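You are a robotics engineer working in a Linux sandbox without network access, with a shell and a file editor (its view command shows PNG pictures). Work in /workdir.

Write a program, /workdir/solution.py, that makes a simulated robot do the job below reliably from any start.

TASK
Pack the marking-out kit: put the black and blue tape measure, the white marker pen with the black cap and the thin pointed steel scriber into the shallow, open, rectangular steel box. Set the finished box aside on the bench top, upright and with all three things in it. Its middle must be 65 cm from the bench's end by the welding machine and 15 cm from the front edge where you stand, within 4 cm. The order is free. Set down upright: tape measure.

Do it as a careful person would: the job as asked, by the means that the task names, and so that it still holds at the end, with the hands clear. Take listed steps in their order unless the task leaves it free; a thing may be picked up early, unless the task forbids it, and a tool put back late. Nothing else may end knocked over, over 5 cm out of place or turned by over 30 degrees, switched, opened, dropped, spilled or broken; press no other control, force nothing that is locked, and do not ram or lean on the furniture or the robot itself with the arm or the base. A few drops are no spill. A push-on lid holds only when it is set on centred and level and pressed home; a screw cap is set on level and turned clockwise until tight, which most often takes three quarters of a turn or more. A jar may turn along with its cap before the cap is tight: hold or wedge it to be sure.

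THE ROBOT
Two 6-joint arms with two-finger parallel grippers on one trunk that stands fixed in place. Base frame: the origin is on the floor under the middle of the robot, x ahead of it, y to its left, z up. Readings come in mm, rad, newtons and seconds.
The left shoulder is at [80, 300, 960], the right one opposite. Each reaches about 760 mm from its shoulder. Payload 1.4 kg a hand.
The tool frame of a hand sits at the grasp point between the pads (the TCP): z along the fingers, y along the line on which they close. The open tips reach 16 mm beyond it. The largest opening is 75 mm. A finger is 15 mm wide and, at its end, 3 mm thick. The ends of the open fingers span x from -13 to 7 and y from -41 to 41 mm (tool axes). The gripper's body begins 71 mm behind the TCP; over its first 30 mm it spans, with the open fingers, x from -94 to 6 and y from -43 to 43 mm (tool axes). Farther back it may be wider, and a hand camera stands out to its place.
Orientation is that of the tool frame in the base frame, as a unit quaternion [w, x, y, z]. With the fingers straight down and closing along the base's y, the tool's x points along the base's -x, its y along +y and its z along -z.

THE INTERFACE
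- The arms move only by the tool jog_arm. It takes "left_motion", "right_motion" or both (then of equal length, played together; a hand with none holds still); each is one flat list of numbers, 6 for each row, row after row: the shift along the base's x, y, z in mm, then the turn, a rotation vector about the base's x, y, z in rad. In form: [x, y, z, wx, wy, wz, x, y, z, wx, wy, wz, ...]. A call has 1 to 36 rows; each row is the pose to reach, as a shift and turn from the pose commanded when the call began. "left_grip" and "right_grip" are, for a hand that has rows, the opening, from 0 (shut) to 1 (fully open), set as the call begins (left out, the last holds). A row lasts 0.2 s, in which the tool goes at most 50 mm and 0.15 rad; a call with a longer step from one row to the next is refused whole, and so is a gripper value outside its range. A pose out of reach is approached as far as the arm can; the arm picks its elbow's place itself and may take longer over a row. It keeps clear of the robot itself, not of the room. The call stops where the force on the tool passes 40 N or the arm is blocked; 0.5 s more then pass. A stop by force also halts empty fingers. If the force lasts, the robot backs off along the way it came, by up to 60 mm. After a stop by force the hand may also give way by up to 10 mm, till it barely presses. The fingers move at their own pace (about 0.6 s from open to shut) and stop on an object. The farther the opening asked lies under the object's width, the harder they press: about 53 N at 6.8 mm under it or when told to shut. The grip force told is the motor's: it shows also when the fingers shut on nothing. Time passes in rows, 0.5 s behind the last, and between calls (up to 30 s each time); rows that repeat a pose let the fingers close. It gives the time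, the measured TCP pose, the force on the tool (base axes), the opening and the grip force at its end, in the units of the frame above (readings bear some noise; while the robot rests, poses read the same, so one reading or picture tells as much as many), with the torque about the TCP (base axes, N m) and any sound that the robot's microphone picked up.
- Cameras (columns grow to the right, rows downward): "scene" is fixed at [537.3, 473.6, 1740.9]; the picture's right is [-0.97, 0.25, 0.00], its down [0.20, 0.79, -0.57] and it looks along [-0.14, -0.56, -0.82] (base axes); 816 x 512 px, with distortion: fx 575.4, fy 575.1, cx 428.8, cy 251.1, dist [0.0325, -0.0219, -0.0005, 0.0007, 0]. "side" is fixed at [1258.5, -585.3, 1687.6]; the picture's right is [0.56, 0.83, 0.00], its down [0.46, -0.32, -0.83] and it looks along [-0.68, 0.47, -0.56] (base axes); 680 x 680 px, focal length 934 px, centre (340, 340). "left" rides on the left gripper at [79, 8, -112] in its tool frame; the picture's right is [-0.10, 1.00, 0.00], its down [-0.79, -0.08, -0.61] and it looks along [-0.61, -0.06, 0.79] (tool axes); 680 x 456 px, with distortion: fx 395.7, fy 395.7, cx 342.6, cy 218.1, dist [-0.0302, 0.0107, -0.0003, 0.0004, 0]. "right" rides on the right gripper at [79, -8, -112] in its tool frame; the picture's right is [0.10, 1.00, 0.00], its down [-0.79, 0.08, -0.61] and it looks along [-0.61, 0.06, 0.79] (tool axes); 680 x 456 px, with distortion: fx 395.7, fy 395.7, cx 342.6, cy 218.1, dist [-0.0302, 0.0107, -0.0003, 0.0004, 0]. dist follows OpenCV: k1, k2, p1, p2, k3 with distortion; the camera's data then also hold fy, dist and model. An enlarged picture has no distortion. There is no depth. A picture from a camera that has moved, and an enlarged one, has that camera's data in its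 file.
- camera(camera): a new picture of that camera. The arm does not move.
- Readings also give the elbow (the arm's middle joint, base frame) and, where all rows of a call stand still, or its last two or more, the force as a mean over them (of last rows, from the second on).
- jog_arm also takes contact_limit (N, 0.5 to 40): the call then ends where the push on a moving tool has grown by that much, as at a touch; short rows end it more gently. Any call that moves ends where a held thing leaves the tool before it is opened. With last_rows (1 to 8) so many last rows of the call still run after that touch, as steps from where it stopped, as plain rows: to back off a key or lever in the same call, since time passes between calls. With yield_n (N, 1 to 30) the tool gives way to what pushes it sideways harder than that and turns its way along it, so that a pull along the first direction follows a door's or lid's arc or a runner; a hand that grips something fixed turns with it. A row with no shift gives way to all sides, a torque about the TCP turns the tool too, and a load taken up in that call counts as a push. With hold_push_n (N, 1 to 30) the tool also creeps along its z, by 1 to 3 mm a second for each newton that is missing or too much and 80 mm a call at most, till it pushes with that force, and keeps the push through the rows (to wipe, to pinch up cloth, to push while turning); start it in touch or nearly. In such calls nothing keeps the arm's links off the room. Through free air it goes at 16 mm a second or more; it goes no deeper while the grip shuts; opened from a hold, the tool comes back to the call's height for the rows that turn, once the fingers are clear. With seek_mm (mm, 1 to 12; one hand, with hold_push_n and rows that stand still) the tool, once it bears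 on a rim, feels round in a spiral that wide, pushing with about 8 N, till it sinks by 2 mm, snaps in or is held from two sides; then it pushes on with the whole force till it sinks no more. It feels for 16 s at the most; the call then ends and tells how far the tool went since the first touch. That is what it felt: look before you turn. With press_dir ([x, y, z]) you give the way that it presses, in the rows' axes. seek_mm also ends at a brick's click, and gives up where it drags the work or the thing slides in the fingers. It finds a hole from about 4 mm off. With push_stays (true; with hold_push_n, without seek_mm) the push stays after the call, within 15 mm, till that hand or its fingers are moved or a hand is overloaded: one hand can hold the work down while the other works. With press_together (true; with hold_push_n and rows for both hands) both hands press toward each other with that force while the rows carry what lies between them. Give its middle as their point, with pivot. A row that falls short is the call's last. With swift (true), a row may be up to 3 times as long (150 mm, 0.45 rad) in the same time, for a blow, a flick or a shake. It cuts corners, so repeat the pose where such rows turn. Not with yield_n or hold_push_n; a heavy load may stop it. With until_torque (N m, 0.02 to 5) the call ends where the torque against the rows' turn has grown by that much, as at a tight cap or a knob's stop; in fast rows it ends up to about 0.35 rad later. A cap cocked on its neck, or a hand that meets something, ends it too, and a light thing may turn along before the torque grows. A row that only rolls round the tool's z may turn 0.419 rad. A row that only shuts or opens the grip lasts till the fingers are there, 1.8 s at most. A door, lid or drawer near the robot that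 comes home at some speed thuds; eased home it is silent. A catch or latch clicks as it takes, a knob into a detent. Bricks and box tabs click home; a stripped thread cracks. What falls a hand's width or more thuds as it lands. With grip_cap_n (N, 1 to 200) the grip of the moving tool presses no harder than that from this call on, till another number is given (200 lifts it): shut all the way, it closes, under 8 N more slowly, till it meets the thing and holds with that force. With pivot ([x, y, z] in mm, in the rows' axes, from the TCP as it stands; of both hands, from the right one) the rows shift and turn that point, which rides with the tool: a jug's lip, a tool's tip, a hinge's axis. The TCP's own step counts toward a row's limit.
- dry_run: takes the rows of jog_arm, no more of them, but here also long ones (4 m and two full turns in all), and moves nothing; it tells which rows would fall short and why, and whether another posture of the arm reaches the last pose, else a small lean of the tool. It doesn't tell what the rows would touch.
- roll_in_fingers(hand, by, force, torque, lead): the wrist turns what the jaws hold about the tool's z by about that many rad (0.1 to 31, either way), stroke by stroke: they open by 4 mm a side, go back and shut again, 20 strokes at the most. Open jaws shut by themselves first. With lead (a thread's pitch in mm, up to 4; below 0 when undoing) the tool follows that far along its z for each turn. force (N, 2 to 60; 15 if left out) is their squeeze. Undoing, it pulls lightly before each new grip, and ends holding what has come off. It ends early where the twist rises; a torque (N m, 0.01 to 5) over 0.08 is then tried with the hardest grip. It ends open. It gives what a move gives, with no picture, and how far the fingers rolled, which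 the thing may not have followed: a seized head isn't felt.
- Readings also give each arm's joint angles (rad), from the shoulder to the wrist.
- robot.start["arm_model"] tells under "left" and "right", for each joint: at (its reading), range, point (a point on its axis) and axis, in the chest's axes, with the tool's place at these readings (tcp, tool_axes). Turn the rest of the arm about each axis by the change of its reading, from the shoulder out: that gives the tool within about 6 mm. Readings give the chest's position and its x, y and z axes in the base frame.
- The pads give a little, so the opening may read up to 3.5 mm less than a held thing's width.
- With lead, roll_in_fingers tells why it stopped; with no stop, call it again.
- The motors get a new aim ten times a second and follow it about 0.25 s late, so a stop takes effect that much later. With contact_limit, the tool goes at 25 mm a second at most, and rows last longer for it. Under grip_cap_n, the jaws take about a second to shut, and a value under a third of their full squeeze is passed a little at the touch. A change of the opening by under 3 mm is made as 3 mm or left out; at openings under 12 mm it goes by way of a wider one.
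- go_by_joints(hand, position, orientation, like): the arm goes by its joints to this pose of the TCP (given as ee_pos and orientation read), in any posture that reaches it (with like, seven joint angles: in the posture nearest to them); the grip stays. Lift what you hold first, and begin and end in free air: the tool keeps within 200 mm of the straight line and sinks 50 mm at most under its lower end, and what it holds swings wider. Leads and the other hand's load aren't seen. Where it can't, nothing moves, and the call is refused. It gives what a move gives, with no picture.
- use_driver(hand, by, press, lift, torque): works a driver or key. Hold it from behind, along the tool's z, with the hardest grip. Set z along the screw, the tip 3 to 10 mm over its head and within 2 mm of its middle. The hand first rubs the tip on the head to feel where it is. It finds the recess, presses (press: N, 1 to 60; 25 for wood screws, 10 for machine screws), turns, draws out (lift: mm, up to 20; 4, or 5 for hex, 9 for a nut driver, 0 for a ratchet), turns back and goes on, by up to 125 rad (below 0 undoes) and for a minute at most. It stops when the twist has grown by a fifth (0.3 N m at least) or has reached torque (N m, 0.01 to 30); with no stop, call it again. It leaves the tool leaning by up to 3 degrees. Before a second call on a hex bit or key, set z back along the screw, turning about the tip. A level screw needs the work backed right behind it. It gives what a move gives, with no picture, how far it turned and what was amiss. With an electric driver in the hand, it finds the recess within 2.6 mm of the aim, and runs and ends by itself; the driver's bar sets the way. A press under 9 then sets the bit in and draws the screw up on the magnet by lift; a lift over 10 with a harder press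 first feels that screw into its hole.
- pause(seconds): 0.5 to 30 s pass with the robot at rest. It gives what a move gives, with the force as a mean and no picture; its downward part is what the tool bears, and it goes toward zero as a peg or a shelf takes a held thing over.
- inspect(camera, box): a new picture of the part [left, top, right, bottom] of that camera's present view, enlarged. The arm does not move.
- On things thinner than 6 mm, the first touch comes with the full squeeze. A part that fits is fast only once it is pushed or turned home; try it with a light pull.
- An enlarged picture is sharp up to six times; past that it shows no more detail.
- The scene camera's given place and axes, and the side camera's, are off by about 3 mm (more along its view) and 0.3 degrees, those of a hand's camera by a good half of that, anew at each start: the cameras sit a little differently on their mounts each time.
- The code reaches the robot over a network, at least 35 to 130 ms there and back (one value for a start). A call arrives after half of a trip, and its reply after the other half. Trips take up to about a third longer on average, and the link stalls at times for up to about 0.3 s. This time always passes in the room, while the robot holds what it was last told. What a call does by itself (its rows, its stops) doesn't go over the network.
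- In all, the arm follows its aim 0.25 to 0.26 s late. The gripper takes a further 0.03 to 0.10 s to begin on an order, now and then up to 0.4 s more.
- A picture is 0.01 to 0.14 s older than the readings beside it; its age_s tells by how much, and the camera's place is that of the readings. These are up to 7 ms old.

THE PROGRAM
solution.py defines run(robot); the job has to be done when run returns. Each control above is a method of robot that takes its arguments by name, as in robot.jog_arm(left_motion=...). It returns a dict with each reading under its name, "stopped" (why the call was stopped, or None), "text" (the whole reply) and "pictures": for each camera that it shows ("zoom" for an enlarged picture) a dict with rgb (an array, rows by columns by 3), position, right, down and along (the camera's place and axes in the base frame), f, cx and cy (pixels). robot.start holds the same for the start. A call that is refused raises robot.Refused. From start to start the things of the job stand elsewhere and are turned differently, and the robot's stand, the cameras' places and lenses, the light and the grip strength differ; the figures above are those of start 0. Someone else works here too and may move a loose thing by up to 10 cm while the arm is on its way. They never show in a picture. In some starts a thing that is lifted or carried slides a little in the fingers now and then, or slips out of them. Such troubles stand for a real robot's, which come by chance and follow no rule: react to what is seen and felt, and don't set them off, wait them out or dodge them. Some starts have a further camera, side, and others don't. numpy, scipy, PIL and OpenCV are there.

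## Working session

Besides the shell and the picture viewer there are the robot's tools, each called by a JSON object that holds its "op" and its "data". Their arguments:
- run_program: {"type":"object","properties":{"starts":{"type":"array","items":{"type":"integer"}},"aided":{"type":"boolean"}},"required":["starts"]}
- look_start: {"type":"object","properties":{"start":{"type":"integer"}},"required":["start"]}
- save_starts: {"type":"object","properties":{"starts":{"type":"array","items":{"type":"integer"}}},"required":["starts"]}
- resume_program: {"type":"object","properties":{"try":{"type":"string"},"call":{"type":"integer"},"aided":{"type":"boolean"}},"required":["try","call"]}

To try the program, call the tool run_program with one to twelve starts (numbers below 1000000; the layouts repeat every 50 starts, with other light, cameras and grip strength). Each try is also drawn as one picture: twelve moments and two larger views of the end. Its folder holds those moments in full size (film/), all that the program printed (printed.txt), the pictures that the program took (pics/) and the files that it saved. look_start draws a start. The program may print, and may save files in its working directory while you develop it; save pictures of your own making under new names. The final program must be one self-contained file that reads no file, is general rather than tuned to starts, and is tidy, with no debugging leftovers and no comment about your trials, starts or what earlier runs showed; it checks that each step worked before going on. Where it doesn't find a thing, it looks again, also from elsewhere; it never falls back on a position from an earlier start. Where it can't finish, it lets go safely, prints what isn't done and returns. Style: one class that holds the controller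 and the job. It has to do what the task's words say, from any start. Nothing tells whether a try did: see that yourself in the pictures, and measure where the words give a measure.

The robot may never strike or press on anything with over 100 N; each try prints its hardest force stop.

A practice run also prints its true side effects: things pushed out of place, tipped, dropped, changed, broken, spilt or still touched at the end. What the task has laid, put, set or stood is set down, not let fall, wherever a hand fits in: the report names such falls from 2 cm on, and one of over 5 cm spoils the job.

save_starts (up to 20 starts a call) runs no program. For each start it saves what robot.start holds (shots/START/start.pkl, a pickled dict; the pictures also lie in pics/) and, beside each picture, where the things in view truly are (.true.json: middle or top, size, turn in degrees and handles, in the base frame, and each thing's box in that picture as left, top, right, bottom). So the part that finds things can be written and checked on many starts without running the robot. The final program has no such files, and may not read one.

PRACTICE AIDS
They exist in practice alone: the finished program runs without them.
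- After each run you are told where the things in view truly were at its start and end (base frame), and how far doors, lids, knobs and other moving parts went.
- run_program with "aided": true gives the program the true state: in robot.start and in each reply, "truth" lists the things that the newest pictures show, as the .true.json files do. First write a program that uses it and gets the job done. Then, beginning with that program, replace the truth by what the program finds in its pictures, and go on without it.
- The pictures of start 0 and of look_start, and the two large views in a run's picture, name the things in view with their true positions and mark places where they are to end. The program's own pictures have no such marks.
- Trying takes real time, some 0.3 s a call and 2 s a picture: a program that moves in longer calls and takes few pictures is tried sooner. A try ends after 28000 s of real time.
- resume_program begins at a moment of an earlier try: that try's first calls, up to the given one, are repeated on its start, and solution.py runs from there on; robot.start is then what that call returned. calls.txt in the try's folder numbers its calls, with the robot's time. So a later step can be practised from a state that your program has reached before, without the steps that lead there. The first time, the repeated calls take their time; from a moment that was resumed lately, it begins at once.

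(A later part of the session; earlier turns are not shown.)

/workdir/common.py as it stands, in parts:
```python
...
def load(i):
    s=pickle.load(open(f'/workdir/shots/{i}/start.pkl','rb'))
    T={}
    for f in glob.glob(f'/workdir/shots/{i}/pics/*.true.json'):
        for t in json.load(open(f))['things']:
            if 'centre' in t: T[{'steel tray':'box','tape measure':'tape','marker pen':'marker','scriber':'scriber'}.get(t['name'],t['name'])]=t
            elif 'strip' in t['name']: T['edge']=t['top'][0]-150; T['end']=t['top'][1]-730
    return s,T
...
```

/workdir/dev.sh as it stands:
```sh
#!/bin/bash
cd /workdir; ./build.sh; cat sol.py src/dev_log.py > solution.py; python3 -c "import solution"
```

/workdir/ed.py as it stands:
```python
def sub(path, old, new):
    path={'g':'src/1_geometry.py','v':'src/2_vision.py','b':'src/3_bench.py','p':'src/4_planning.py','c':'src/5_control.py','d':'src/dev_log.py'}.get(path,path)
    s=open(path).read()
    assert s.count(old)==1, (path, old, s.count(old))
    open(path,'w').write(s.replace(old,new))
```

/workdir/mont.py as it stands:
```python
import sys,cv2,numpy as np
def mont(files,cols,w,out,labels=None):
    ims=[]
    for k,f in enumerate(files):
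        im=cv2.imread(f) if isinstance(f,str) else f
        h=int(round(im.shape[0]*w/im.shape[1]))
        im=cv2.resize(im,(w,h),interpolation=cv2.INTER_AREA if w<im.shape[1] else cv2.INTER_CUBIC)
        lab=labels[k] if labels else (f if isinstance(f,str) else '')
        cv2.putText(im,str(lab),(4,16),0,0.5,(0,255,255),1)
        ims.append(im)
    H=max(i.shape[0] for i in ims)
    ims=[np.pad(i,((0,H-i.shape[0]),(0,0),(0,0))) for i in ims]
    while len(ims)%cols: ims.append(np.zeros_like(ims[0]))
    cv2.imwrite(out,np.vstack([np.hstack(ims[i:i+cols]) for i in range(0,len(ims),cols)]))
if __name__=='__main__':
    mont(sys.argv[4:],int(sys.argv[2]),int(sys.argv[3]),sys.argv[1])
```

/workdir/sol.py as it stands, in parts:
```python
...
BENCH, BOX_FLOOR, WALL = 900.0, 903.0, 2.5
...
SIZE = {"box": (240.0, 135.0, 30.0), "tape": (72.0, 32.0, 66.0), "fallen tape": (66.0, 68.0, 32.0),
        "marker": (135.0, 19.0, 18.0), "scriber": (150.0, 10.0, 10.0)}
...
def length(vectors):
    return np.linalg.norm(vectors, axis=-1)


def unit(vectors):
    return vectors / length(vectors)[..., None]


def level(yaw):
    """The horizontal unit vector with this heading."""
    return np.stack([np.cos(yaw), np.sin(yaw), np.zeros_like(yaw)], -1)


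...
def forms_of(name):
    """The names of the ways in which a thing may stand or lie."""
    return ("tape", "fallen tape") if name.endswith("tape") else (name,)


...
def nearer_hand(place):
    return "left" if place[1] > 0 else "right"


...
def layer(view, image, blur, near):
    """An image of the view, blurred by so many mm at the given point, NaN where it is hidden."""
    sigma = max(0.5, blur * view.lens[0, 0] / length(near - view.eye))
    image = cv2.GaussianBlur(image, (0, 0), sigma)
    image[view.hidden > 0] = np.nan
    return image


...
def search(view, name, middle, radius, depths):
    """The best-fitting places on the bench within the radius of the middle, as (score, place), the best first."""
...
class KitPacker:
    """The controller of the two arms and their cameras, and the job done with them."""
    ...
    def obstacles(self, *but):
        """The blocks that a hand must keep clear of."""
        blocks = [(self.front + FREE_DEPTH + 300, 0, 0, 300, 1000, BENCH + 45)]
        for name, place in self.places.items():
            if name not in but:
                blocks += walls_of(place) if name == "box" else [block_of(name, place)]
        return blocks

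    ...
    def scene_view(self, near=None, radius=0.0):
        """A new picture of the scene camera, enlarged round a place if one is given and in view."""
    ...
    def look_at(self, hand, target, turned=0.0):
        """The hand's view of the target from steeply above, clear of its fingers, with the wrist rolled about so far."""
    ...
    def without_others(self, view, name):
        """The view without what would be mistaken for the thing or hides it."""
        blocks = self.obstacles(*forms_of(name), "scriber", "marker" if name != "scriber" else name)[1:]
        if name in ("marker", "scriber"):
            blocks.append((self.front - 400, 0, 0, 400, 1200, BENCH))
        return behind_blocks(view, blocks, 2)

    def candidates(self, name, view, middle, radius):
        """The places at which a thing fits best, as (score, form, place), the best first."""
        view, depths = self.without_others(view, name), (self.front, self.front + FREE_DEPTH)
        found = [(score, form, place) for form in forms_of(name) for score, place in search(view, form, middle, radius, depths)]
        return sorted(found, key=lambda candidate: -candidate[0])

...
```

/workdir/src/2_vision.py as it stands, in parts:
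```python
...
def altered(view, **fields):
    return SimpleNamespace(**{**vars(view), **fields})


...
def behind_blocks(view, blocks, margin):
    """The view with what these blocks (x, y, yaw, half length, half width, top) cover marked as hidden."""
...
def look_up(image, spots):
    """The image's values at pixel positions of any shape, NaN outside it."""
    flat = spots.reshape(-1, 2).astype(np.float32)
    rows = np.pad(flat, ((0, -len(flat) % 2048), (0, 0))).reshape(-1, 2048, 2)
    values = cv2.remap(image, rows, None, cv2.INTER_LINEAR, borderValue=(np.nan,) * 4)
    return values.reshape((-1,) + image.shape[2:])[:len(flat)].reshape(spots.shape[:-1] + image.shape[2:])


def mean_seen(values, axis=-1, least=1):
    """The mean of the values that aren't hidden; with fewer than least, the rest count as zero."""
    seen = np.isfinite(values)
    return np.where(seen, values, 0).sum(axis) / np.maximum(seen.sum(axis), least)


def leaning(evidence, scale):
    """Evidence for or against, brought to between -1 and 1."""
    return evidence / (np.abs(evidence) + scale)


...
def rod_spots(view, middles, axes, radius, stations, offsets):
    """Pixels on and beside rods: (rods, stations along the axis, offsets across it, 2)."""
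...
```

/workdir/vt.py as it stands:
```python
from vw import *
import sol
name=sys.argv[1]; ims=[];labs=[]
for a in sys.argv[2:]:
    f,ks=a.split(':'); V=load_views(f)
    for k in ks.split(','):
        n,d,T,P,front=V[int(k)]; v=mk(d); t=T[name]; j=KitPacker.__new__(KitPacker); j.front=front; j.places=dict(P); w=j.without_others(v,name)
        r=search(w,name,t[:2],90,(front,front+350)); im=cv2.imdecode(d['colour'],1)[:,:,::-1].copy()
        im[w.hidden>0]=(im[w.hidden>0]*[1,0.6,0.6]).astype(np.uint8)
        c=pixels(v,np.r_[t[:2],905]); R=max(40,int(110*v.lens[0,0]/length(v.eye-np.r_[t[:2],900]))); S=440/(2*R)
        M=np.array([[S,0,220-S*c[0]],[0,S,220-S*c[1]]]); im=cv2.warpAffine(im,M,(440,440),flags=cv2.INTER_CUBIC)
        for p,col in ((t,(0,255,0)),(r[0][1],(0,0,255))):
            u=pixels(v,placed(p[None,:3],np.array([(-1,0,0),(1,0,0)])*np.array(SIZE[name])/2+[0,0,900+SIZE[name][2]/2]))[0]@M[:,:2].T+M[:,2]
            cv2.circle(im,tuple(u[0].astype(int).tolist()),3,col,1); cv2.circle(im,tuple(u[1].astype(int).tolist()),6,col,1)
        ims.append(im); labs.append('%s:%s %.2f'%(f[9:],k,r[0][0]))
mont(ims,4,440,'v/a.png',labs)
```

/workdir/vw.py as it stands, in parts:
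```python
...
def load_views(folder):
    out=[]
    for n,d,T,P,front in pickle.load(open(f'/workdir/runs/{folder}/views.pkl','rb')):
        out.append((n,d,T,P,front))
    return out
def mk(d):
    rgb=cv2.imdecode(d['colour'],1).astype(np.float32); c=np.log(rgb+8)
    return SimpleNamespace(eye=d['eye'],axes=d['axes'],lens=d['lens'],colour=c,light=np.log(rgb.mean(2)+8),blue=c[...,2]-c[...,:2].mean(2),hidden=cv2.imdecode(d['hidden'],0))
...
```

View /workdir/v/a.png

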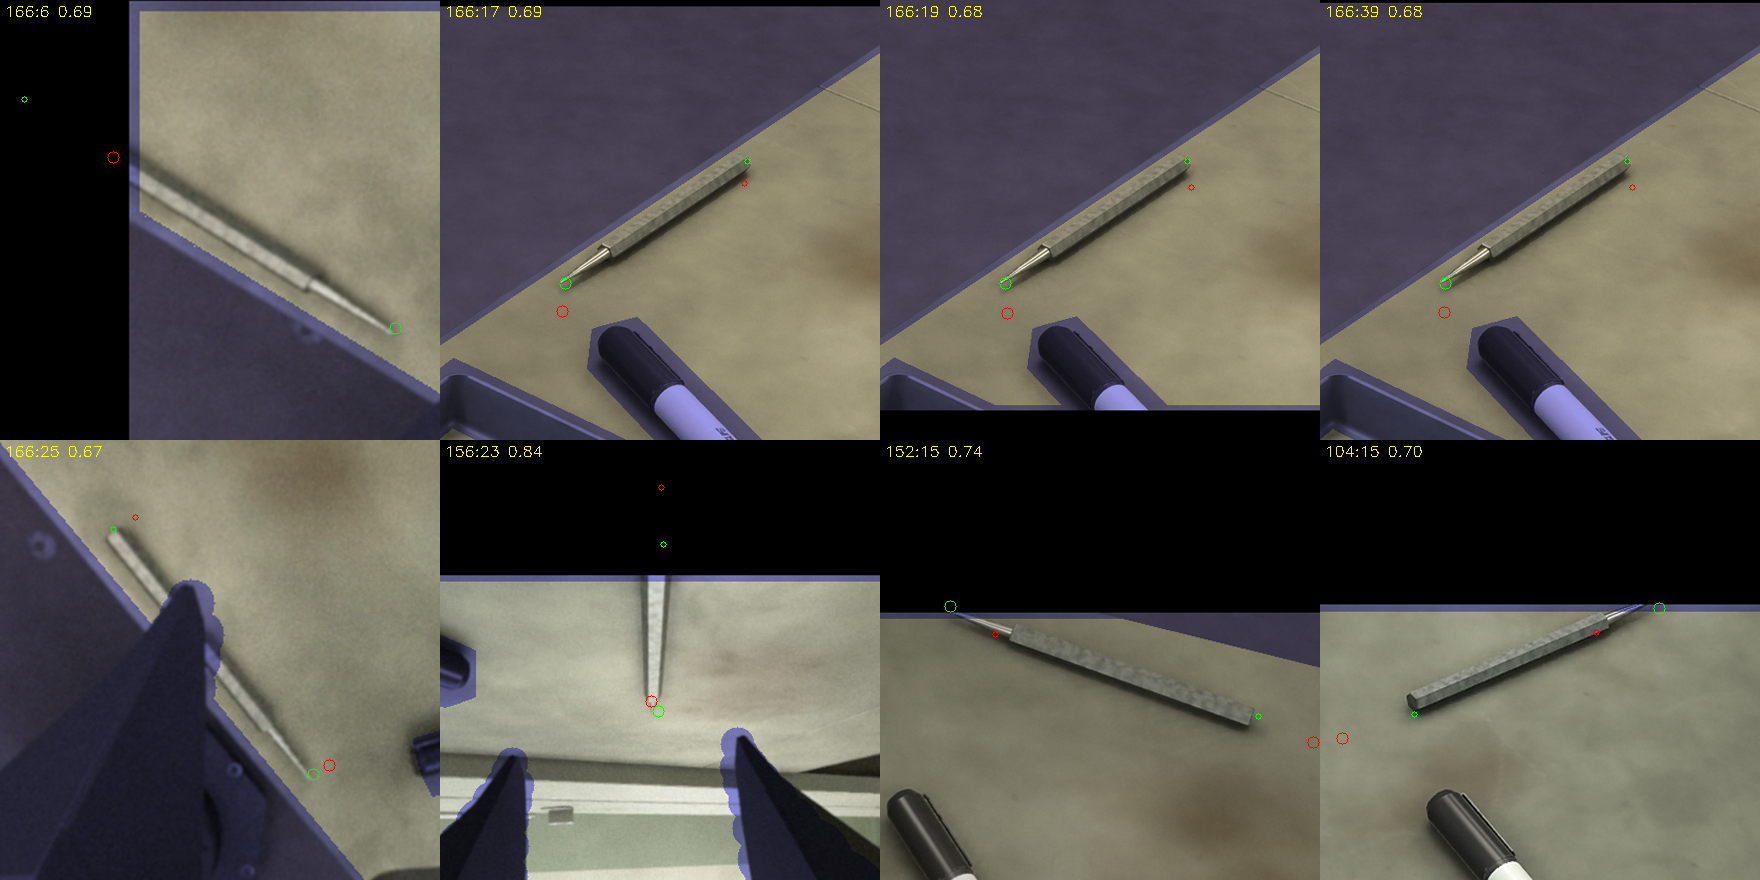

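```bash
cd /workdir; python3 - <<'E'
import pickle
from vw import *
D=pickle.load(open('/tmp/set_scriber.pkl','rb'))
V=load_views('017_start166')
have={(x[0],x[1]) for x in D}
for k in (17,19,39,25):
    n,d,T,P,front=V[k]
    if ('017_start166',k) not in have: D.append(('017_start166',k,n[0],d,T['scriber'],{a:b for a,b in P.items() if a!='scriber'},front,1.0,0))
pickle.dump(D,open('/tmp/set_scriber.pkl','wb')); print(len(D))
E
cat > s1.py <<'E'
def scriber_fit(view, light, middles, axes):
    stations = np.array([-92.0, -81, 83, 94, -71, -60, -47, -34, -20, -6, 8, 22, 36])
    values = look_up(light, rod_spots(view, middles, axes, 4.5, stations, np.arange(-3, 4) * 3.3))
    ridges = np.clip(values[..., 1:-1] - (values[..., :-2] + values[..., 2:]) / 2, -0.3, 0.3) * np.float32([0.5, 1, 1, 1, 0.5])
    ridges[..., ::4] = np.nan_to_num(ridges[..., ::4])
    strength = (ridges[:, 4:] * unit(mean_seen(ridges[:, 4:], 1) + 1e-6)[:, None]).sum(-1)
    usual = mean_seen(strength, least=6)
    uneven = mean_seen(np.abs(strength - usual[:, None]))
    beyond = np.maximum(mean_seen(length(ridges[:, :2])), mean_seen(length(ridges[:, 2:4])))
    lopsided = np.abs(mean_seen(values[:, 4:, 0] - values[:, 4:, -1]))
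    handle = usual - uneven - 0.7 * beyond - 0.25 * np.maximum(lopsided - 0.2, 0)

    ends = np.array([-70.0, -62, -54, 27, 35, 45, 54, 62, 70])
    values = look_up(light, rod_spots(view, middles, axes, 1.0, ends, np.array([-15.0, -7, -4.5, -1.3, 1.3, 4.5, 7, 15])))
    bright = np.maximum(values[:, 5:, 3], values[:, 5:, 4]) - np.maximum(values[:, 5:, 2], values[:, 5:, 5])
    shadow = np.fmax(values[..., 0], values[..., 7]) - values[..., 1:7].min(2)
    taper = mean_seen(shadow[:, :5]) - mean_seen(shadow[:, 5:])
    taper *= np.isfinite(shadow[:, 5:]).any(1)
    point = mean_seen(np.clip(bright, -0.3, 0.3), least=2)
    return 0.6 * leaning(handle, 0.07) + 0.2 * leaning(point, 0.05) + 0.2 * leaning(taper, 0.08)
E
python3 ev3.py scriber 10 s1.py; python3 vt.py scriber 016_start104:12,14,22 016_start121:12 016_start122:22 016_start111:22 017_start189:5 017_start152:19
```

```text
391
('h', False) 46 true [0.7  0.7  0.74 0.83] false [0.34 0.62 0.71 0.8 ] margin [-0.07  0.04  0.2 ] along [ 6. 22. 25.] across [4. 6.] yaw [0.5 1.4 1.9] flip 6
('h', True) 103 true [0.   0.49 0.65 0.79] false [0.49 0.7  0.78 0.83] margin [-0.37 -0.1   0.02] along [ 6. 25. 31.] across [3. 7.] yaw [0.6 1.8 3. ] flip 22
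('s', False) 126 true [0.68 0.71 0.76 0.83] false [0.27 0.65 0.73 0.79] margin [0.05 0.1  0.17] along [ 3. 12. 18.] across [4. 7.] yaw [0.5 0.9 1.1] flip 4
('s', True) 87 true [0.59 0.64 0.69 0.82] false [0.5  0.66 0.7  0.82] margin [-0.03  0.02  0.11] along [ 6. 30. 35.] across [4. 8.] yaw [0.5 1.4 2.7] flip 24
016_start122 22 h False 0.86 0.73 0.8 -25 7 -0.5 0
017_start166 19 s False 1.0 0.68 0.28 18 14 -0.1 0
017_start166 39 s False 1.0 0.68 0.23 18 14 -0.8 0
017_start166 17 s False 1.0 0.69 0.27 18 11 0.6 0
016_start104 22 h False 1.0 0.7 0.21 -23 6 0.8 0
017_start189 5 h False 0.71 0.7 0.66 7 -2 -1.5 0
016_start104 14 s False 1.0 0.71 0.16 9 3 1.5 0
016_start104 16 s False 1.0 0.71 0.26 9 4 1.1 0
016_start121 14 s False 1.0 0.71 0.55 3 -4 0.7 0
017_start161 23 h False 1.0 0.71 0.45 -25 1 1.1 0
```

View /workdir/v/a.png

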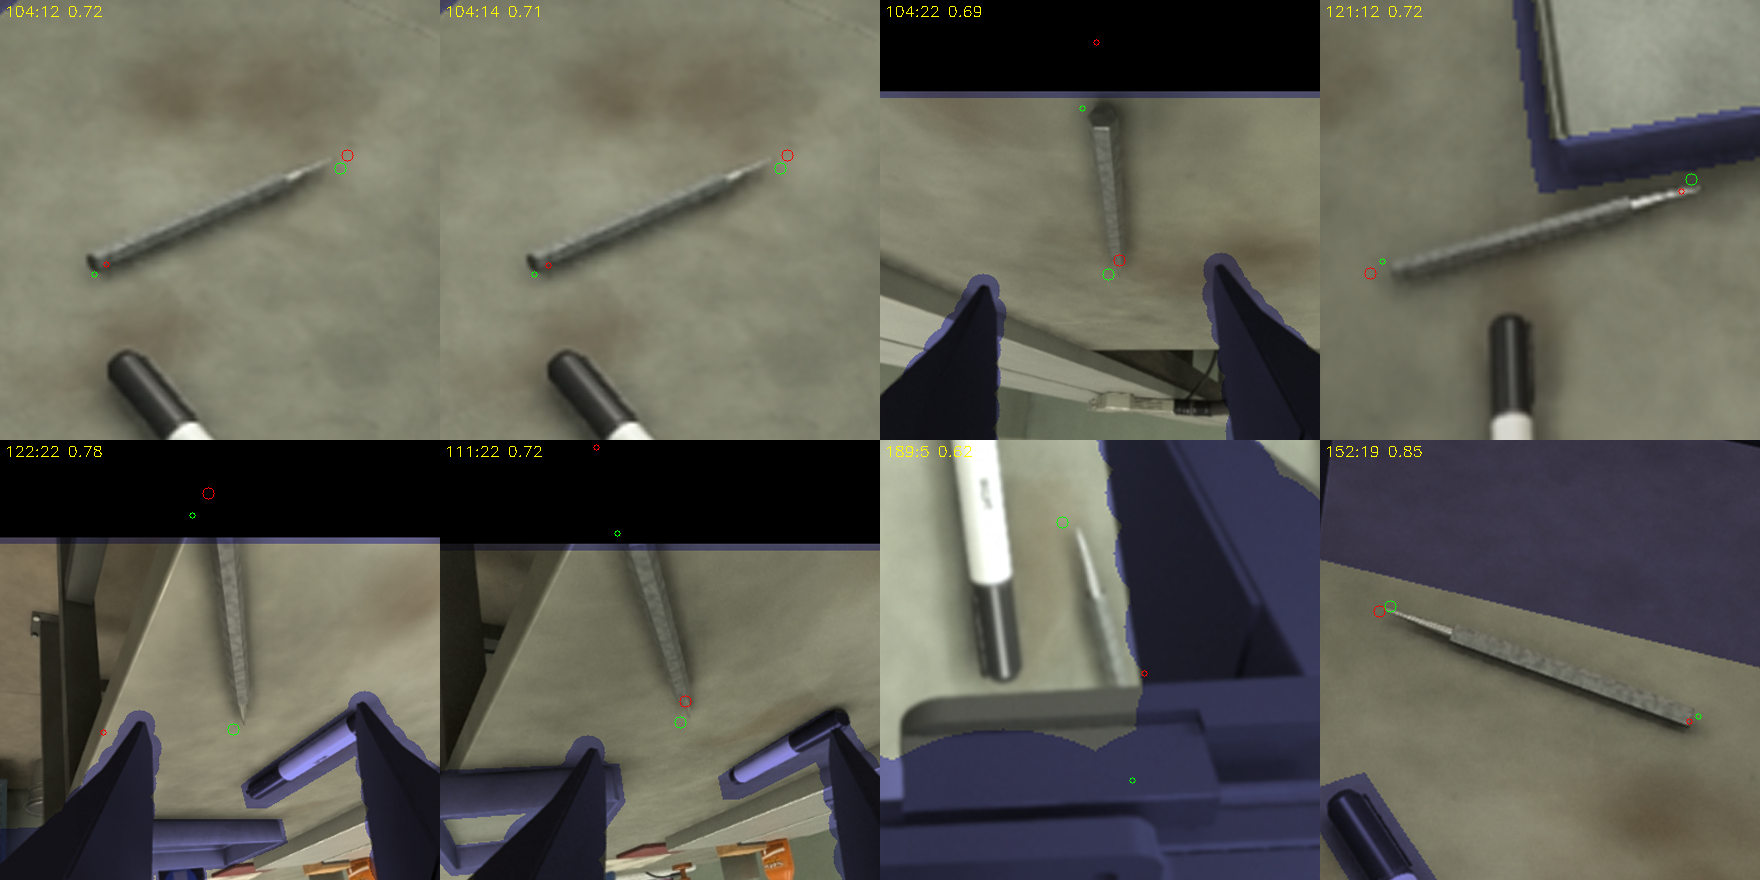

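```bash
cd /workdir; cat > t1.py <<'E'
from vw import *
import sol
np.set_printoptions(linewidth=200,suppress=True)
V=load_views('017_start166')
n,d,T,P,front=V[19]; v=mk(d); t=T['scriber'][:3]; print(t,front)
j=KitPacker.__new__(KitPacker); j.front=front; j.places=dict(P); w=j.without_others(v,'scriber')
stations = np.array([-92.0, -81,  -71, -47, -20, 8,  36,45,54,62,70,83, 94])
for vv in (w,):
    light=layer(vv,vv.light,0.5,np.r_[t[:2],900])
    print(look_up(light,rod_spots(v,np.r_[t[:2],906.5][None],level(t[2:]),4.5,stations,np.arange(-8,9)*1.65))[0].round(2))
print(search(v,'scriber',t[:2],40,(0,999))[:3])
E
python3 t1.py
```

```text
[479.         285.          -1.57079633] 461.0
[[ nan  nan  nan  nan 4.93 4.93 4.92 4.93 4.93 4.94 4.92 4.93 4.91 4.9  4.89 4.89 4.9 ]
 [ nan  nan  nan  nan 4.92 4.92 4.91 4.92 4.92 4.91 4.9  4.89 4.88 4.88 4.87 4.89 4.9 ]
 [ nan  nan  nan  nan 4.9  4.9  4.92 4.92 4.88 4.89 4.82 4.74 4.73 4.79 4.86 4.9  4.93]
 [ nan  nan  nan  nan 4.89 4.87 4.85 4.91 4.64 4.61 4.48 3.82 4.06 4.66 4.84 4.9  4.93]
 [ nan  nan  nan  nan 4.94 4.92 4.93 4.86 4.66 4.64 4.36 3.73 4.05 4.63 4.79 4.84 4.86]
 [ nan  nan  nan  nan 4.93 4.86 4.94 4.79 4.68 4.63 4.23 3.72 4.05 4.63 4.77 4.85 4.91]
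 [ nan  nan  nan  nan 4.91 4.86 4.88 4.81 4.65 4.6  4.14 3.72 4.11 4.63 4.74 4.81 4.85]
 [ nan  nan  nan  nan 4.89 4.44 4.56 4.56 4.52 4.4  3.85 3.88 4.43 4.73 4.8  4.85 4.87]
 [ nan  nan  nan  nan 4.89 4.83 4.69 5.15 4.85 4.02 3.81 4.27 4.68 4.78 4.85 4.87 4.89]
 [ nan  nan  nan  nan 4.94 4.9  4.81 5.19 4.76 4.05 4.09 4.52 4.75 4.82 4.86 4.89 4.89]
 [ nan  nan  nan  nan 4.89 4.87 4.82 5.09 4.63 4.38 4.31 4.67 4.8  4.87 4.88 4.89 4.89]
 [ nan  nan  nan  nan 4.88 4.87 4.83 4.8  4.77 4.73 4.7  4.84 4.86 4.87 4.85 4.84 4.84]
 [ nan  nan  nan  nan 4.88 4.89 4.88 4.86 4.86 4.86 4.84 4.85 4.84 4.85 4.84 4.85 4.85]]
[(0.7085273115065804, array([476.65371497, 294.62169162,   1.542     ])), (0.6843577200824423, array([494.10927271, 266.21204158,   4.71      ])), (0.6427899699781072, array([466.88080417, 311.85357018,   4.698     ]))]
```

```bash
cd /workdir; cat > s2.py <<'E'
def painted_over(view, covered, near):
    sigma, seen = 8 * view.lens[0, 0] / length(near - view.eye), (covered == 0).astype(np.float32)
    smooth = cv2.GaussianBlur(view.light * seen, (0, 0), sigma) / (cv2.GaussianBlur(seen, (0, 0), sigma) + 1e-6)
    return altered(view, light=np.where(covered > 0, smooth, view.light))
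def without_others(self, view, name):
    blocks = self.obstacles(*forms_of(name), "scriber", "marker" if name != "scriber" else name)[1:]
    if name in ("marker", "scriber"):
        view = painted_over(view, behind_blocks(view, [(self.front - 400, 0, 0, 400, 1200, BENCH)], 2).hidden, np.array([self.front, view.eye[1], BENCH]))
        blocks.append((self.front - 414, 0, 0, 400, 1200, BENCH))
    return behind_blocks(view, blocks, 2)
KitPacker.without_others=without_others
E
cat > s3.py <<'E'
def scriber_fit(view, light, middles, axes):
    stations = np.array([-92.0, -81, 83, 94, -71, -60, -47, -34, -20, -6, 8, 22, 36])
    values = look_up(light, rod_spots(view, middles, axes, 4.5, stations, np.arange(-3, 4) * 3.3))
    ridges = np.clip(values[..., 1:-1] - (values[..., :-2] + values[..., 2:]) / 2, -0.3, 0.3) * np.float32([0.5, 1, 1, 1, 0.5])
    ridges[..., ::4] = np.nan_to_num(ridges[..., ::4])
    strength = (ridges[:, 4:] * unit(mean_seen(ridges[:, 4:], 1) + 1e-6)[:, None]).sum(-1)
    usual = mean_seen(strength, least=6)
    uneven = mean_seen(np.abs(strength - usual[:, None]))
    beyond = np.maximum(mean_seen(length(ridges[:, :2])), mean_seen(length(ridges[:, 2:4])))
    lopsided = np.abs(mean_seen(values[:, 4:, 0] - values[:, 4:, -1]))
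    handle = usual - uneven - 0.7 * beyond - 0.25 * np.maximum(lopsided - 0.2, 0)

    ends = np.array([-70.0, -62, -54, 27, 35, 45, 54, 62, 70])
    values = look_up(light, rod_spots(view, middles, axes, 1.0, ends, np.array([-15.0, -7, -4.5, -1.3, 1.3, 4.5, 7, 15])))
    bright = np.maximum(values[:, 5:, 3], values[:, 5:, 4]) - np.maximum(values[:, 5:, 2], values[:, 5:, 5])
    shadow = np.fmax(values[..., 0], values[..., 7]) - np.minimum(values[..., 2:6].min(2), np.fmin(values[..., 1], values[..., 6]))
    taper = mean_seen(shadow[:, :5]) - mean_seen(shadow[:, 5:])
    taper *= np.isfinite(shadow[:, 5:]).any(1)
    point = mean_seen(np.clip(bright, -0.3, 0.3), least=2)
    return 0.6 * leaning(handle, 0.07) + 0.2 * leaning(point, 0.05) + 0.2 * leaning(taper, 0.08)
E
python3 ev3.py scriber 8 s2.py; python3 ev3.py scriber 8 s3.py
```

```text
('h', False) 46 true [0.55 0.7  0.74 0.83] false [0.33 0.62 0.68 0.78] margin [-0.08  0.    0.16] along [ 5. 19. 26.] across [4. 6.] yaw [0.5 1.6 2.7] flip 8
('h', True) 103 true [0.   0.44 0.59 0.77] false [0.44 0.61 0.67 0.71] margin [-0.3   0.03  0.09] along [ 8. 27. 38.] across [3. 6.] yaw [0.7 2.7 4.9] flip 24
('s', False) 126 true [0.7  0.71 0.73 0.83] false [0.34 0.62 0.71 0.78] margin [0.05 0.12 0.21] along [ 3.  9. 15.] across [4. 6.] yaw [0.5 0.9 1.5] flip 17
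('s', True) 87 true [0.   0.57 0.64 0.82] false [0.46 0.64 0.67 0.77] margin [-0.28 -0.    0.11] along [ 6. 25. 42.] across [ 4. 10.] yaw [0.5 1.4 3.6] flip 23
017_start189 5 h False 0.71 0.55 0.63 32 -2 2.6 0
016_start122 22 h False 0.86 0.74 0.78 -2 7 -1.2 0
016_start104 22 h False 1.0 0.69 0.19 -23 7 0.4 0
016_start104 15 s False 0.86 0.7 0.31 -38 2 -0.8 1
016_start122 14 s False 0.86 0.7 0.18 5 9 -0.9 0
016_start104 14 s False 1.0 0.71 0.18 9 3 1.5 0
016_start122 12 s False 0.86 0.71 0.2 9 9 -0.9 0
016_start122 16 s False 0.86 0.71 0.35 2 9 -0.9 0
('h', False) 46 true [0.7  0.7  0.74 0.83] false [0.34 0.62 0.72 0.79] margin [-0.03  0.01  0.19] along [ 6. 22. 26.] across [4. 6.] yaw [0.5 1.4 1.9] flip 6
('h', True) 103 true [0.   0.49 0.64 0.8 ] false [0.5  0.75 0.78 0.82] margin [-0.66 -0.14  0.  ] along [ 7. 25. 35.] across [3. 6.] yaw [0.7 1.8 4.5] flip 19
('s', False) 126 true [0.68 0.72 0.76 0.83] false [0.28 0.64 0.74 0.79] margin [0.05 0.08 0.16] along [ 3. 12. 18.] across [4. 7.] yaw [0.4 0.9 1.1] flip 5
('s', True) 87 true [0.58 0.64 0.69 0.82] false [0.5  0.66 0.73 0.87] margin [-0.02  0.01  0.09] along [ 6. 29. 35.] across [4. 8.] yaw [0.5 1.4 2.4] flip 27
016_start122 22 h False 0.86 0.73 0.76 -25 7 -0.5 0
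017_start166 19 s False 1.0 0.68 0.28 18 14 -0.1 0
017_start166 17 s False 1.0 0.69 0.34 18 11 0.6 0
016_start104 22 h False 1.0 0.7 0.21 -23 6 0.8 0
017_start189 5 h False 0.71 0.7 0.66 7 -2 -1.5 0
017_start189 7 h False 0.71 0.79 0.79 -30 -6 -0.8 0
016_start104 14 s False 1.0 0.71 0.16 9 3 1.5 0
016_start104 16 s False 1.0 0.71 0.26 9 4 1.1 0
```

```bash
cd /workdir; cat > e.py <<'E'
from ed import sub
sub('v','''def layer(view''','''def painted_over(view, block):
    """The view with the shade of what lies round a block spread over it."""
    seen = (behind_blocks(view, [block], 2).hidden == 0).astype(np.float32)
    sigma = 8 * view.lens[0, 0] * max(-view.axes[2, 2], 0.5) / (view.eye[2] - BENCH)
    spread = cv2.GaussianBlur(view.light * seen, (0, 0), sigma) / (cv2.GaussianBlur(seen, (0, 0), sigma) + 1e-6)
    return altered(view, light=np.where(seen > 0, view.light, spread))


def layer(view''')
sub('v','shadow = (values[..., 0] + values[..., 7]) / 2 - values','shadow = np.maximum(values[..., 0], values[..., 7]) - values')
sub('c','''            blocks.append((self.front - 400, 0, 0, 400, 1200, BENCH))
''','''            view = painted_over(view, (self.front - 400, 0, 0, 400, 1200, BENCH))
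            blocks.append((self.front - 414, 0, 0, 400, 1200, BENCH))
''')
sub('c','''        for _, _, place in self.candidates(name, self.scene_view(), (self.front + 150, 0), 620)[:3]:
            yield self.scene_view(place, 40 + SIZE[name][0] / 2), place, 40
''','''        likely = [place for _, _, place in self.candidates(name, self.scene_view(), (self.front + 150, 0), 620)[:3]]
        for place in likely:
            yield self.scene_view(place, 50 + SIZE[name][0] / 2), place, 40
        for place in likely:
            yield self.look_at(nearer_hand(place), place), place, 50
''')
sub('c','np.array([-0.36, 0.0, 0.93])','np.array([-0.43, 0.0, 0.9])')
E
python3 e.py; ./dev.sh; python3 ev3.py scriber 8
```

```text
('h', False) 46 true [0.55 0.7  0.74 0.83] false [0.32 0.64 0.7  0.8 ] margin [-0.11 -0.03  0.2 ] along [ 6. 24. 29.] across [3. 6.] yaw [0.5 1.6 2.7] flip 7
('h', True) 103 true [0.   0.5  0.59 0.77] false [0.44 0.62 0.67 0.71] margin [-0.3   0.02  0.1 ] along [ 7. 26. 38.] across [3. 6.] yaw [0.7 2.2 4.8] flip 28
('s', False) 126 true [0.7  0.71 0.74 0.83] false [0.34 0.63 0.73 0.79] margin [0.05 0.1  0.2 ] along [ 3.  9. 15.] across [4. 6.] yaw [0.5 0.9 1.5] flip 18
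('s', True) 87 true [0.   0.56 0.64 0.82] false [0.48 0.64 0.66 0.69] margin [-0.24  0.01  0.14] along [ 6. 30. 39.] across [ 4. 10.] yaw [0.4 1.6 3.4] flip 28
017_start189 5 h False 0.71 0.55 0.66 32 -2 2.6 0
016_start122 22 h False 0.86 0.73 0.8 -25 7 -0.5 0
016_start104 15 s False 0.86 0.7 0.31 -38 2 -0.8 1
016_start104 22 h False 1.0 0.7 0.23 -24 7 0.4 0
016_start122 14 s False 0.86 0.7 0.17 5 9 -0.9 0
016_start104 14 s False 1.0 0.71 0.16 9 3 1.5 0
016_start104 16 s False 1.0 0.71 0.26 9 4 1.1 0
016_start122 12 s False 0.86 0.71 0.19 9 8 -0.9 0
```

{"op": "run_program", "data": {"starts": [175,166,167,189,183,161,200,201,202,203,204,205], "aided": true}}

```text
start 175: the program ran to its end; ended at 362 s after 168 calls; force stops 0; side effects: none; picture: runs/018_start175/film.png
truly, at the start (base frame, mm): tape measure middle [599.0, -239.0, 933.0], turned -81.0 degrees; steel tray top [571.0, 11.0, 903.0], turned 100.0 degrees; scriber middle [620.0, 321.0, 905.0], turned -121.0 degrees; steel tray middle [571.0, 11.0, 915.0], turned 100.0 degrees; marker pen middle [743.0, 47.0, 909.0], turned -22.0 degrees; front strip on the welding bench top [650.0, -70.0, 900.0], turned -90.0 degrees
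truly, at the end (base frame, mm): tape measure middle [610.0, -170.0, 937.0], turned 85.0 degrees; steel tray top [649.0, -151.0, 903.0], turned 41.0 degrees; scriber middle [683.0, -143.0, 908.0], turned 55.0 degrees; steel tray middle [649.0, -151.0, 915.0], turned 41.0 degrees; marker pen middle [743.0, 47.0, 909.0], turned -22.0 degrees; front strip on the welding bench top [650.0, -70.0, 900.0], turned -90.0 degrees
Not done: the marker isn't seen in the box.

start 166: the program ran to its end; ended at 354 s after 155 calls; force stops 0; side effects: none; picture: runs/018_start166/film.png
truly, at the start (base frame, mm): tape measure middle [650.0, -303.0, 933.0], turned -163.0 degrees; steel tray top [579.0, -17.0, 903.0], turned -86.0 degrees; scriber middle [479.0, 285.0, 905.0], turned -90.0 degrees; steel tray middle [579.0, -17.0, 915.0], turned -86.0 degrees; marker pen middle [588.0, 161.0, 909.0], turned 158.0 degrees; front strip on the welding bench top [600.0, -120.0, 900.0], turned -90.0 degrees
truly, at the end (base frame, mm): tape measure middle [602.0, -280.0, 937.0], turned 170.0 degrees; steel tray top [611.0, -203.0, 903.0], turned -100.0 degrees; scriber middle [589.0, -165.0, 908.0], turned -85.0 degrees; steel tray middle [611.0, -203.0, 915.0], turned -100.0 degrees; marker pen middle [630.0, -170.0, 913.0], turned 94.0 degrees; front strip on the welding bench top [600.0, -120.0, 900.0], turned -90.0 degrees
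The kit is packed and set aside.

start 167: the program ran to its end; ended at 375 s after 167 calls; force stops 0; side effects: none; picture: runs/018_start167/film.png
truly, at the start (base frame, mm): tape measure middle [656.0, -191.0, 933.0], turned 40.0 degrees; steel tray top [528.0, -10.0, 903.0], turned 82.0 degrees; scriber middle [542.0, 271.0, 905.0], turned -116.0 degrees; steel tray middle [528.0, -10.0, 915.0], turned 82.0 degrees; marker pen middle [654.0, 111.0, 909.0], turned -96.0 degrees; front strip on the welding bench top [600.0, -120.0, 900.0], turned -90.0 degrees
truly, at the end (base frame, mm): tape measure middle [610.0, -294.0, 937.0], turned -8.0 degrees; steel tray top [616.0, -212.0, 903.0], turned 82.0 degrees; scriber middle [647.0, -186.0, 908.0], turned 96.0 degrees; steel tray middle [616.0, -212.0, 915.0], turned 82.0 degrees; marker pen middle [601.0, -182.0, 914.0], turned -92.0 degrees; front strip on the welding bench top [600.0, -120.0, 900.0], turned -90.0 degrees
The kit is packed and set aside.

start 189: the program ran to its end; ended at 369 s after 169 calls; force stops 0; side effects: none; picture: runs/018_start189/film.png
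truly, at the start (base frame, mm): tape measure middle [611.0, -215.0, 933.0], turned 129.0 degrees; steel tray top [573.0, -63.0, 903.0], turned 1.0 degrees; scriber middle [670.0, 102.0, 905.0], turned 94.0 degrees; steel tray middle [573.0, -63.0, 915.0], turned 1.0 degrees; marker pen middle [619.0, 192.0, 909.0], turned -95.0 degrees; front strip on the welding bench top [600.0, -120.0, 900.0], turned -90.0 degrees
truly, at the end (base frame, mm): tape measure middle [678.0, -231.0, 937.0], turned -163.0 degrees; steel tray top [613.0, -204.0, 903.0], turned 2.0 degrees; scriber middle [604.0, -206.0, 908.0], turned -177.0 degrees; steel tray middle [613.0, -204.0, 915.0], turned 2.0 degrees; marker pen middle [580.0, -172.0, 913.0], turned -177.0 degrees; front strip on the welding bench top [600.0, -120.0, 900.0], turned -90.0 degrees
The kit is packed and set aside.

start 183: the program ran to its end; ended at 514 s after 237 calls; force stops 1, the hardest at 40 N; side effects: none; picture: runs/018_start183/film.png
truly, at the start (base frame, mm): tape measure middle [595.0, -246.0, 933.0], turned -92.0 degrees; steel tray top [515.0, 58.0, 903.0], turned 89.0 degrees; scriber middle [496.0, 286.0, 905.0], turned 97.0 degrees; steel tray middle [515.0, 58.0, 915.0], turned 89.0 degrees; marker pen middle [705.0, 318.0, 909.0], turned 46.0 degrees; front strip on the welding bench top [600.0, -20.0, 900.0], turned -90.0 degrees
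truly, at the end (base frame, mm): tape measure middle [578.0, -156.0, 937.0], turned -92.0 degrees; steel tray top [603.0, -91.0, 903.0], turned 88.0 degrees; scriber middle [616.0, -76.0, 908.0], turned 103.0 degrees; steel tray middle [603.0, -91.0, 915.0], turned 88.0 degrees; marker pen middle [637.0, -64.0, 913.0], turned -86.0 degrees; front strip on the welding bench top [600.0, -20.0, 900.0], turned -90.0 degrees
The kit is packed and set aside.

start 161: the program ran to its end; ended at 405 s after 184 calls; force stops 0; side effects: none; picture: runs/018_start161/film.png
truly, at the start (base frame, mm): tape measure middle [605.0, -276.0, 933.0], turned 29.0 degrees; steel tray top [527.0, -60.0, 903.0], turned 103.0 degrees; scriber middle [522.0, 225.0, 905.0], turned -50.0 degrees; steel tray middle [527.0, -60.0, 915.0], turned 103.0 degrees; marker pen middle [689.0, 132.0, 909.0], turned 94.0 degrees; front strip on the welding bench top [600.0, -120.0, 900.0], turned -90.0 degrees
truly, at the end (base frame, mm): tape measure middle [671.0, -283.0, 937.0], turned 39.0 degrees; steel tray top [610.0, -210.0, 903.0], turned 115.0 degrees; scriber middle [616.0, -181.0, 908.0], turned -51.0 degrees; steel tray middle [610.0, -210.0, 915.0], turned 115.0 degrees; marker pen middle [579.0, -190.0, 913.0], turned 131.0 degrees; front strip on the welding bench top [600.0, -120.0, 900.0], turned -90.0 degrees
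The kit is packed and set aside.

start 200: the program ran to its end; ended at 338 s after 158 calls; force stops 0; side effects: none; picture: runs/018_start200/film.png
truly, at the start (base frame, mm): tape measure middle [478.0, -298.0, 933.0], turned -2.0 degrees; steel tray top [510.0, -60.0, 903.0], turned 4.0 degrees; scriber middle [468.0, 172.0, 905.0], turned -93.0 degrees; steel tray middle [510.0, -60.0, 915.0], turned 4.0 degrees; marker pen middle [552.0, 187.0, 909.0], turned 52.0 degrees; front strip on the welding bench top [500.0, -120.0, 900.0], turned -90.0 degrees
truly, at the end (base frame, mm): tape measure middle [430.0, -197.0, 937.0], turned 95.0 degrees; steel tray top [510.0, -208.0, 903.0], turned 4.0 degrees; scriber middle [544.0, -183.0, 908.0], turned -11.0 degrees; steel tray middle [510.0, -208.0, 915.0], turned 4.0 degrees; marker pen middle [543.0, -226.0, 913.0], turned -11.0 degrees; front strip on the welding bench top [500.0, -120.0, 900.0], turned -90.0 degrees
The kit is packed and set aside.

start 201: the program ran to its end; ended at 345 s after 157 calls; force stops 0; side effects: none; picture: runs/018_start201/film.png
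truly, at the start (base frame, mm): tape measure middle [523.0, -256.0, 933.0], turned 49.0 degrees; steel tray top [462.0, -35.0, 903.0], turned -89.0 degrees; scriber middle [424.0, 203.0, 905.0], turned 119.0 degrees; steel tray middle [462.0, -35.0, 915.0], turned -89.0 degrees; marker pen middle [623.0, 1.0, 909.0], turned -134.0 degrees; front strip on the welding bench top [500.0, -120.0, 900.0], turned -90.0 degrees
truly, at the end (base frame, mm): tape measure middle [511.0, -285.0, 937.0], turned 3.0 degrees; steel tray top [510.0, -205.0, 903.0], turned -89.0 degrees; scriber middle [476.0, -172.0, 908.0], turned 107.0 degrees; steel tray middle [510.0, -205.0, 915.0], turned -89.0 degrees; marker pen middle [534.0, -176.0, 913.0], turned -80.0 degrees; front strip on the welding bench top [500.0, -120.0, 900.0], turned -90.0 degrees
The kit is packed and set aside.

start 202: the program ran to its end; ended at 346 s after 161 calls; force stops 0; side effects: none; picture: runs/018_start202/film.png
truly, at the start (base frame, mm): tape measure middle [630.0, -237.0, 933.0], turned 169.0 degrees; steel tray top [612.0, -20.0, 903.0], turned -177.0 degrees; scriber middle [500.0, 265.0, 905.0], turned -98.0 degrees; steel tray middle [612.0, -20.0, 915.0], turned -177.0 degrees; marker pen middle [665.0, 244.0, 909.0], turned -138.0 degrees; front strip on the welding bench top [600.0, -120.0, 900.0], turned -90.0 degrees
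truly, at the end (base frame, mm): tape measure middle [554.0, -235.0, 937.0], turned -176.0 degrees; steel tray top [612.0, -202.0, 903.0], turned -176.0 degrees; scriber middle [598.0, -195.0, 908.0], turned 154.0 degrees; steel tray middle [612.0, -202.0, 915.0], turned -176.0 degrees; marker pen middle [667.0, -204.0, 914.0], turned 139.0 degrees; front strip on the welding bench top [600.0, -120.0, 900.0], turned -90.0 degrees
The kit is packed and set aside.

start 203: the program ran to its end; ended at 362 s after 167 calls; force stops 0; side effects: none; picture: runs/018_start203/film.png
truly, at the start (base frame, mm): tape measure middle [593.0, -185.0, 933.0], turned -145.0 degrees; steel tray top [445.0, -64.0, 903.0], turned 90.0 degrees; scriber middle [493.0, 182.0, 905.0], turned -146.0 degrees; steel tray middle [445.0, -64.0, 915.0], turned 90.0 degrees; marker pen middle [616.0, 114.0, 909.0], turned -97.0 degrees; front strip on the welding bench top [500.0, -120.0, 900.0], turned -90.0 degrees
truly, at the end (base frame, mm): tape measure middle [511.0, -272.0, 937.0], turned -180.0 degrees; steel tray top [511.0, -194.0, 903.0], turned 90.0 degrees; scriber middle [487.0, -158.0, 908.0], turned 74.0 degrees; steel tray middle [511.0, -194.0, 915.0], turned 90.0 degrees; marker pen middle [534.0, -158.0, 914.0], turned -98.0 degrees; front strip on the welding bench top [500.0, -120.0, 900.0], turned -90.0 degrees
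The kit is packed and set aside.

start 204: the program ran to its end; ended at 362 s after 160 calls; force stops 0; side effects: none; picture: runs/018_start204/film.png
truly, at the start (base frame, mm): tape measure middle [531.0, -299.0, 933.0], turned 38.0 degrees; steel tray top [517.0, -108.0, 903.0], turned -170.0 degrees; scriber middle [532.0, 266.0, 905.0], turned 69.0 degrees; steel tray middle [517.0, -108.0, 915.0], turned -170.0 degrees; marker pen middle [612.0, 118.0, 909.0], turned 155.0 degrees; front strip on the welding bench top [500.0, -120.0, 900.0], turned -90.0 degrees
truly, at the end (base frame, mm): tape measure middle [428.0, -230.0, 937.0], turned 101.0 degrees; steel tray top [509.0, -207.0, 903.0], turned -170.0 degrees; scriber middle [536.0, -186.0, 908.0], turned -13.0 degrees; steel tray middle [509.0, -207.0, 915.0], turned -170.0 degrees; marker pen middle [537.0, -224.0, 914.0], turned 175.0 degrees; front strip on the welding bench top [500.0, -120.0, 900.0], turned -90.0 degrees
The kit is packed and set aside.

start 205: the program ran to its end; ended at 373 s after 176 calls; force stops 0; side effects: none; picture: runs/018_start205/film.png
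truly, at the start (base frame, mm): tape measure middle [513.0, -248.0, 933.0], turned 131.0 degrees; steel tray top [620.0, 47.0, 903.0], turned 60.0 degrees; scriber middle [494.0, 330.0, 905.0], turned -116.0 degrees; steel tray middle [620.0, 47.0, 915.0], turned 60.0 degrees; marker pen middle [660.0, 322.0, 909.0], turned -106.0 degrees; front strip on the welding bench top [600.0, -20.0, 900.0], turned -90.0 degrees
truly, at the end (base frame, mm): tape measure middle [593.0, -155.0, 937.0], turned -147.0 degrees; steel tray top [607.0, -100.0, 903.0], turned 60.0 degrees; scriber middle [604.0, -109.0, 908.0], turned -157.0 degrees; steel tray middle [607.0, -100.0, 915.0], turned 60.0 degrees; marker pen middle [635.0, -57.0, 913.0], turned -165.0 degrees; front strip on the welding bench top [600.0, -20.0, 900.0], turned -90.0 degrees
The kit is packed and set aside.
```

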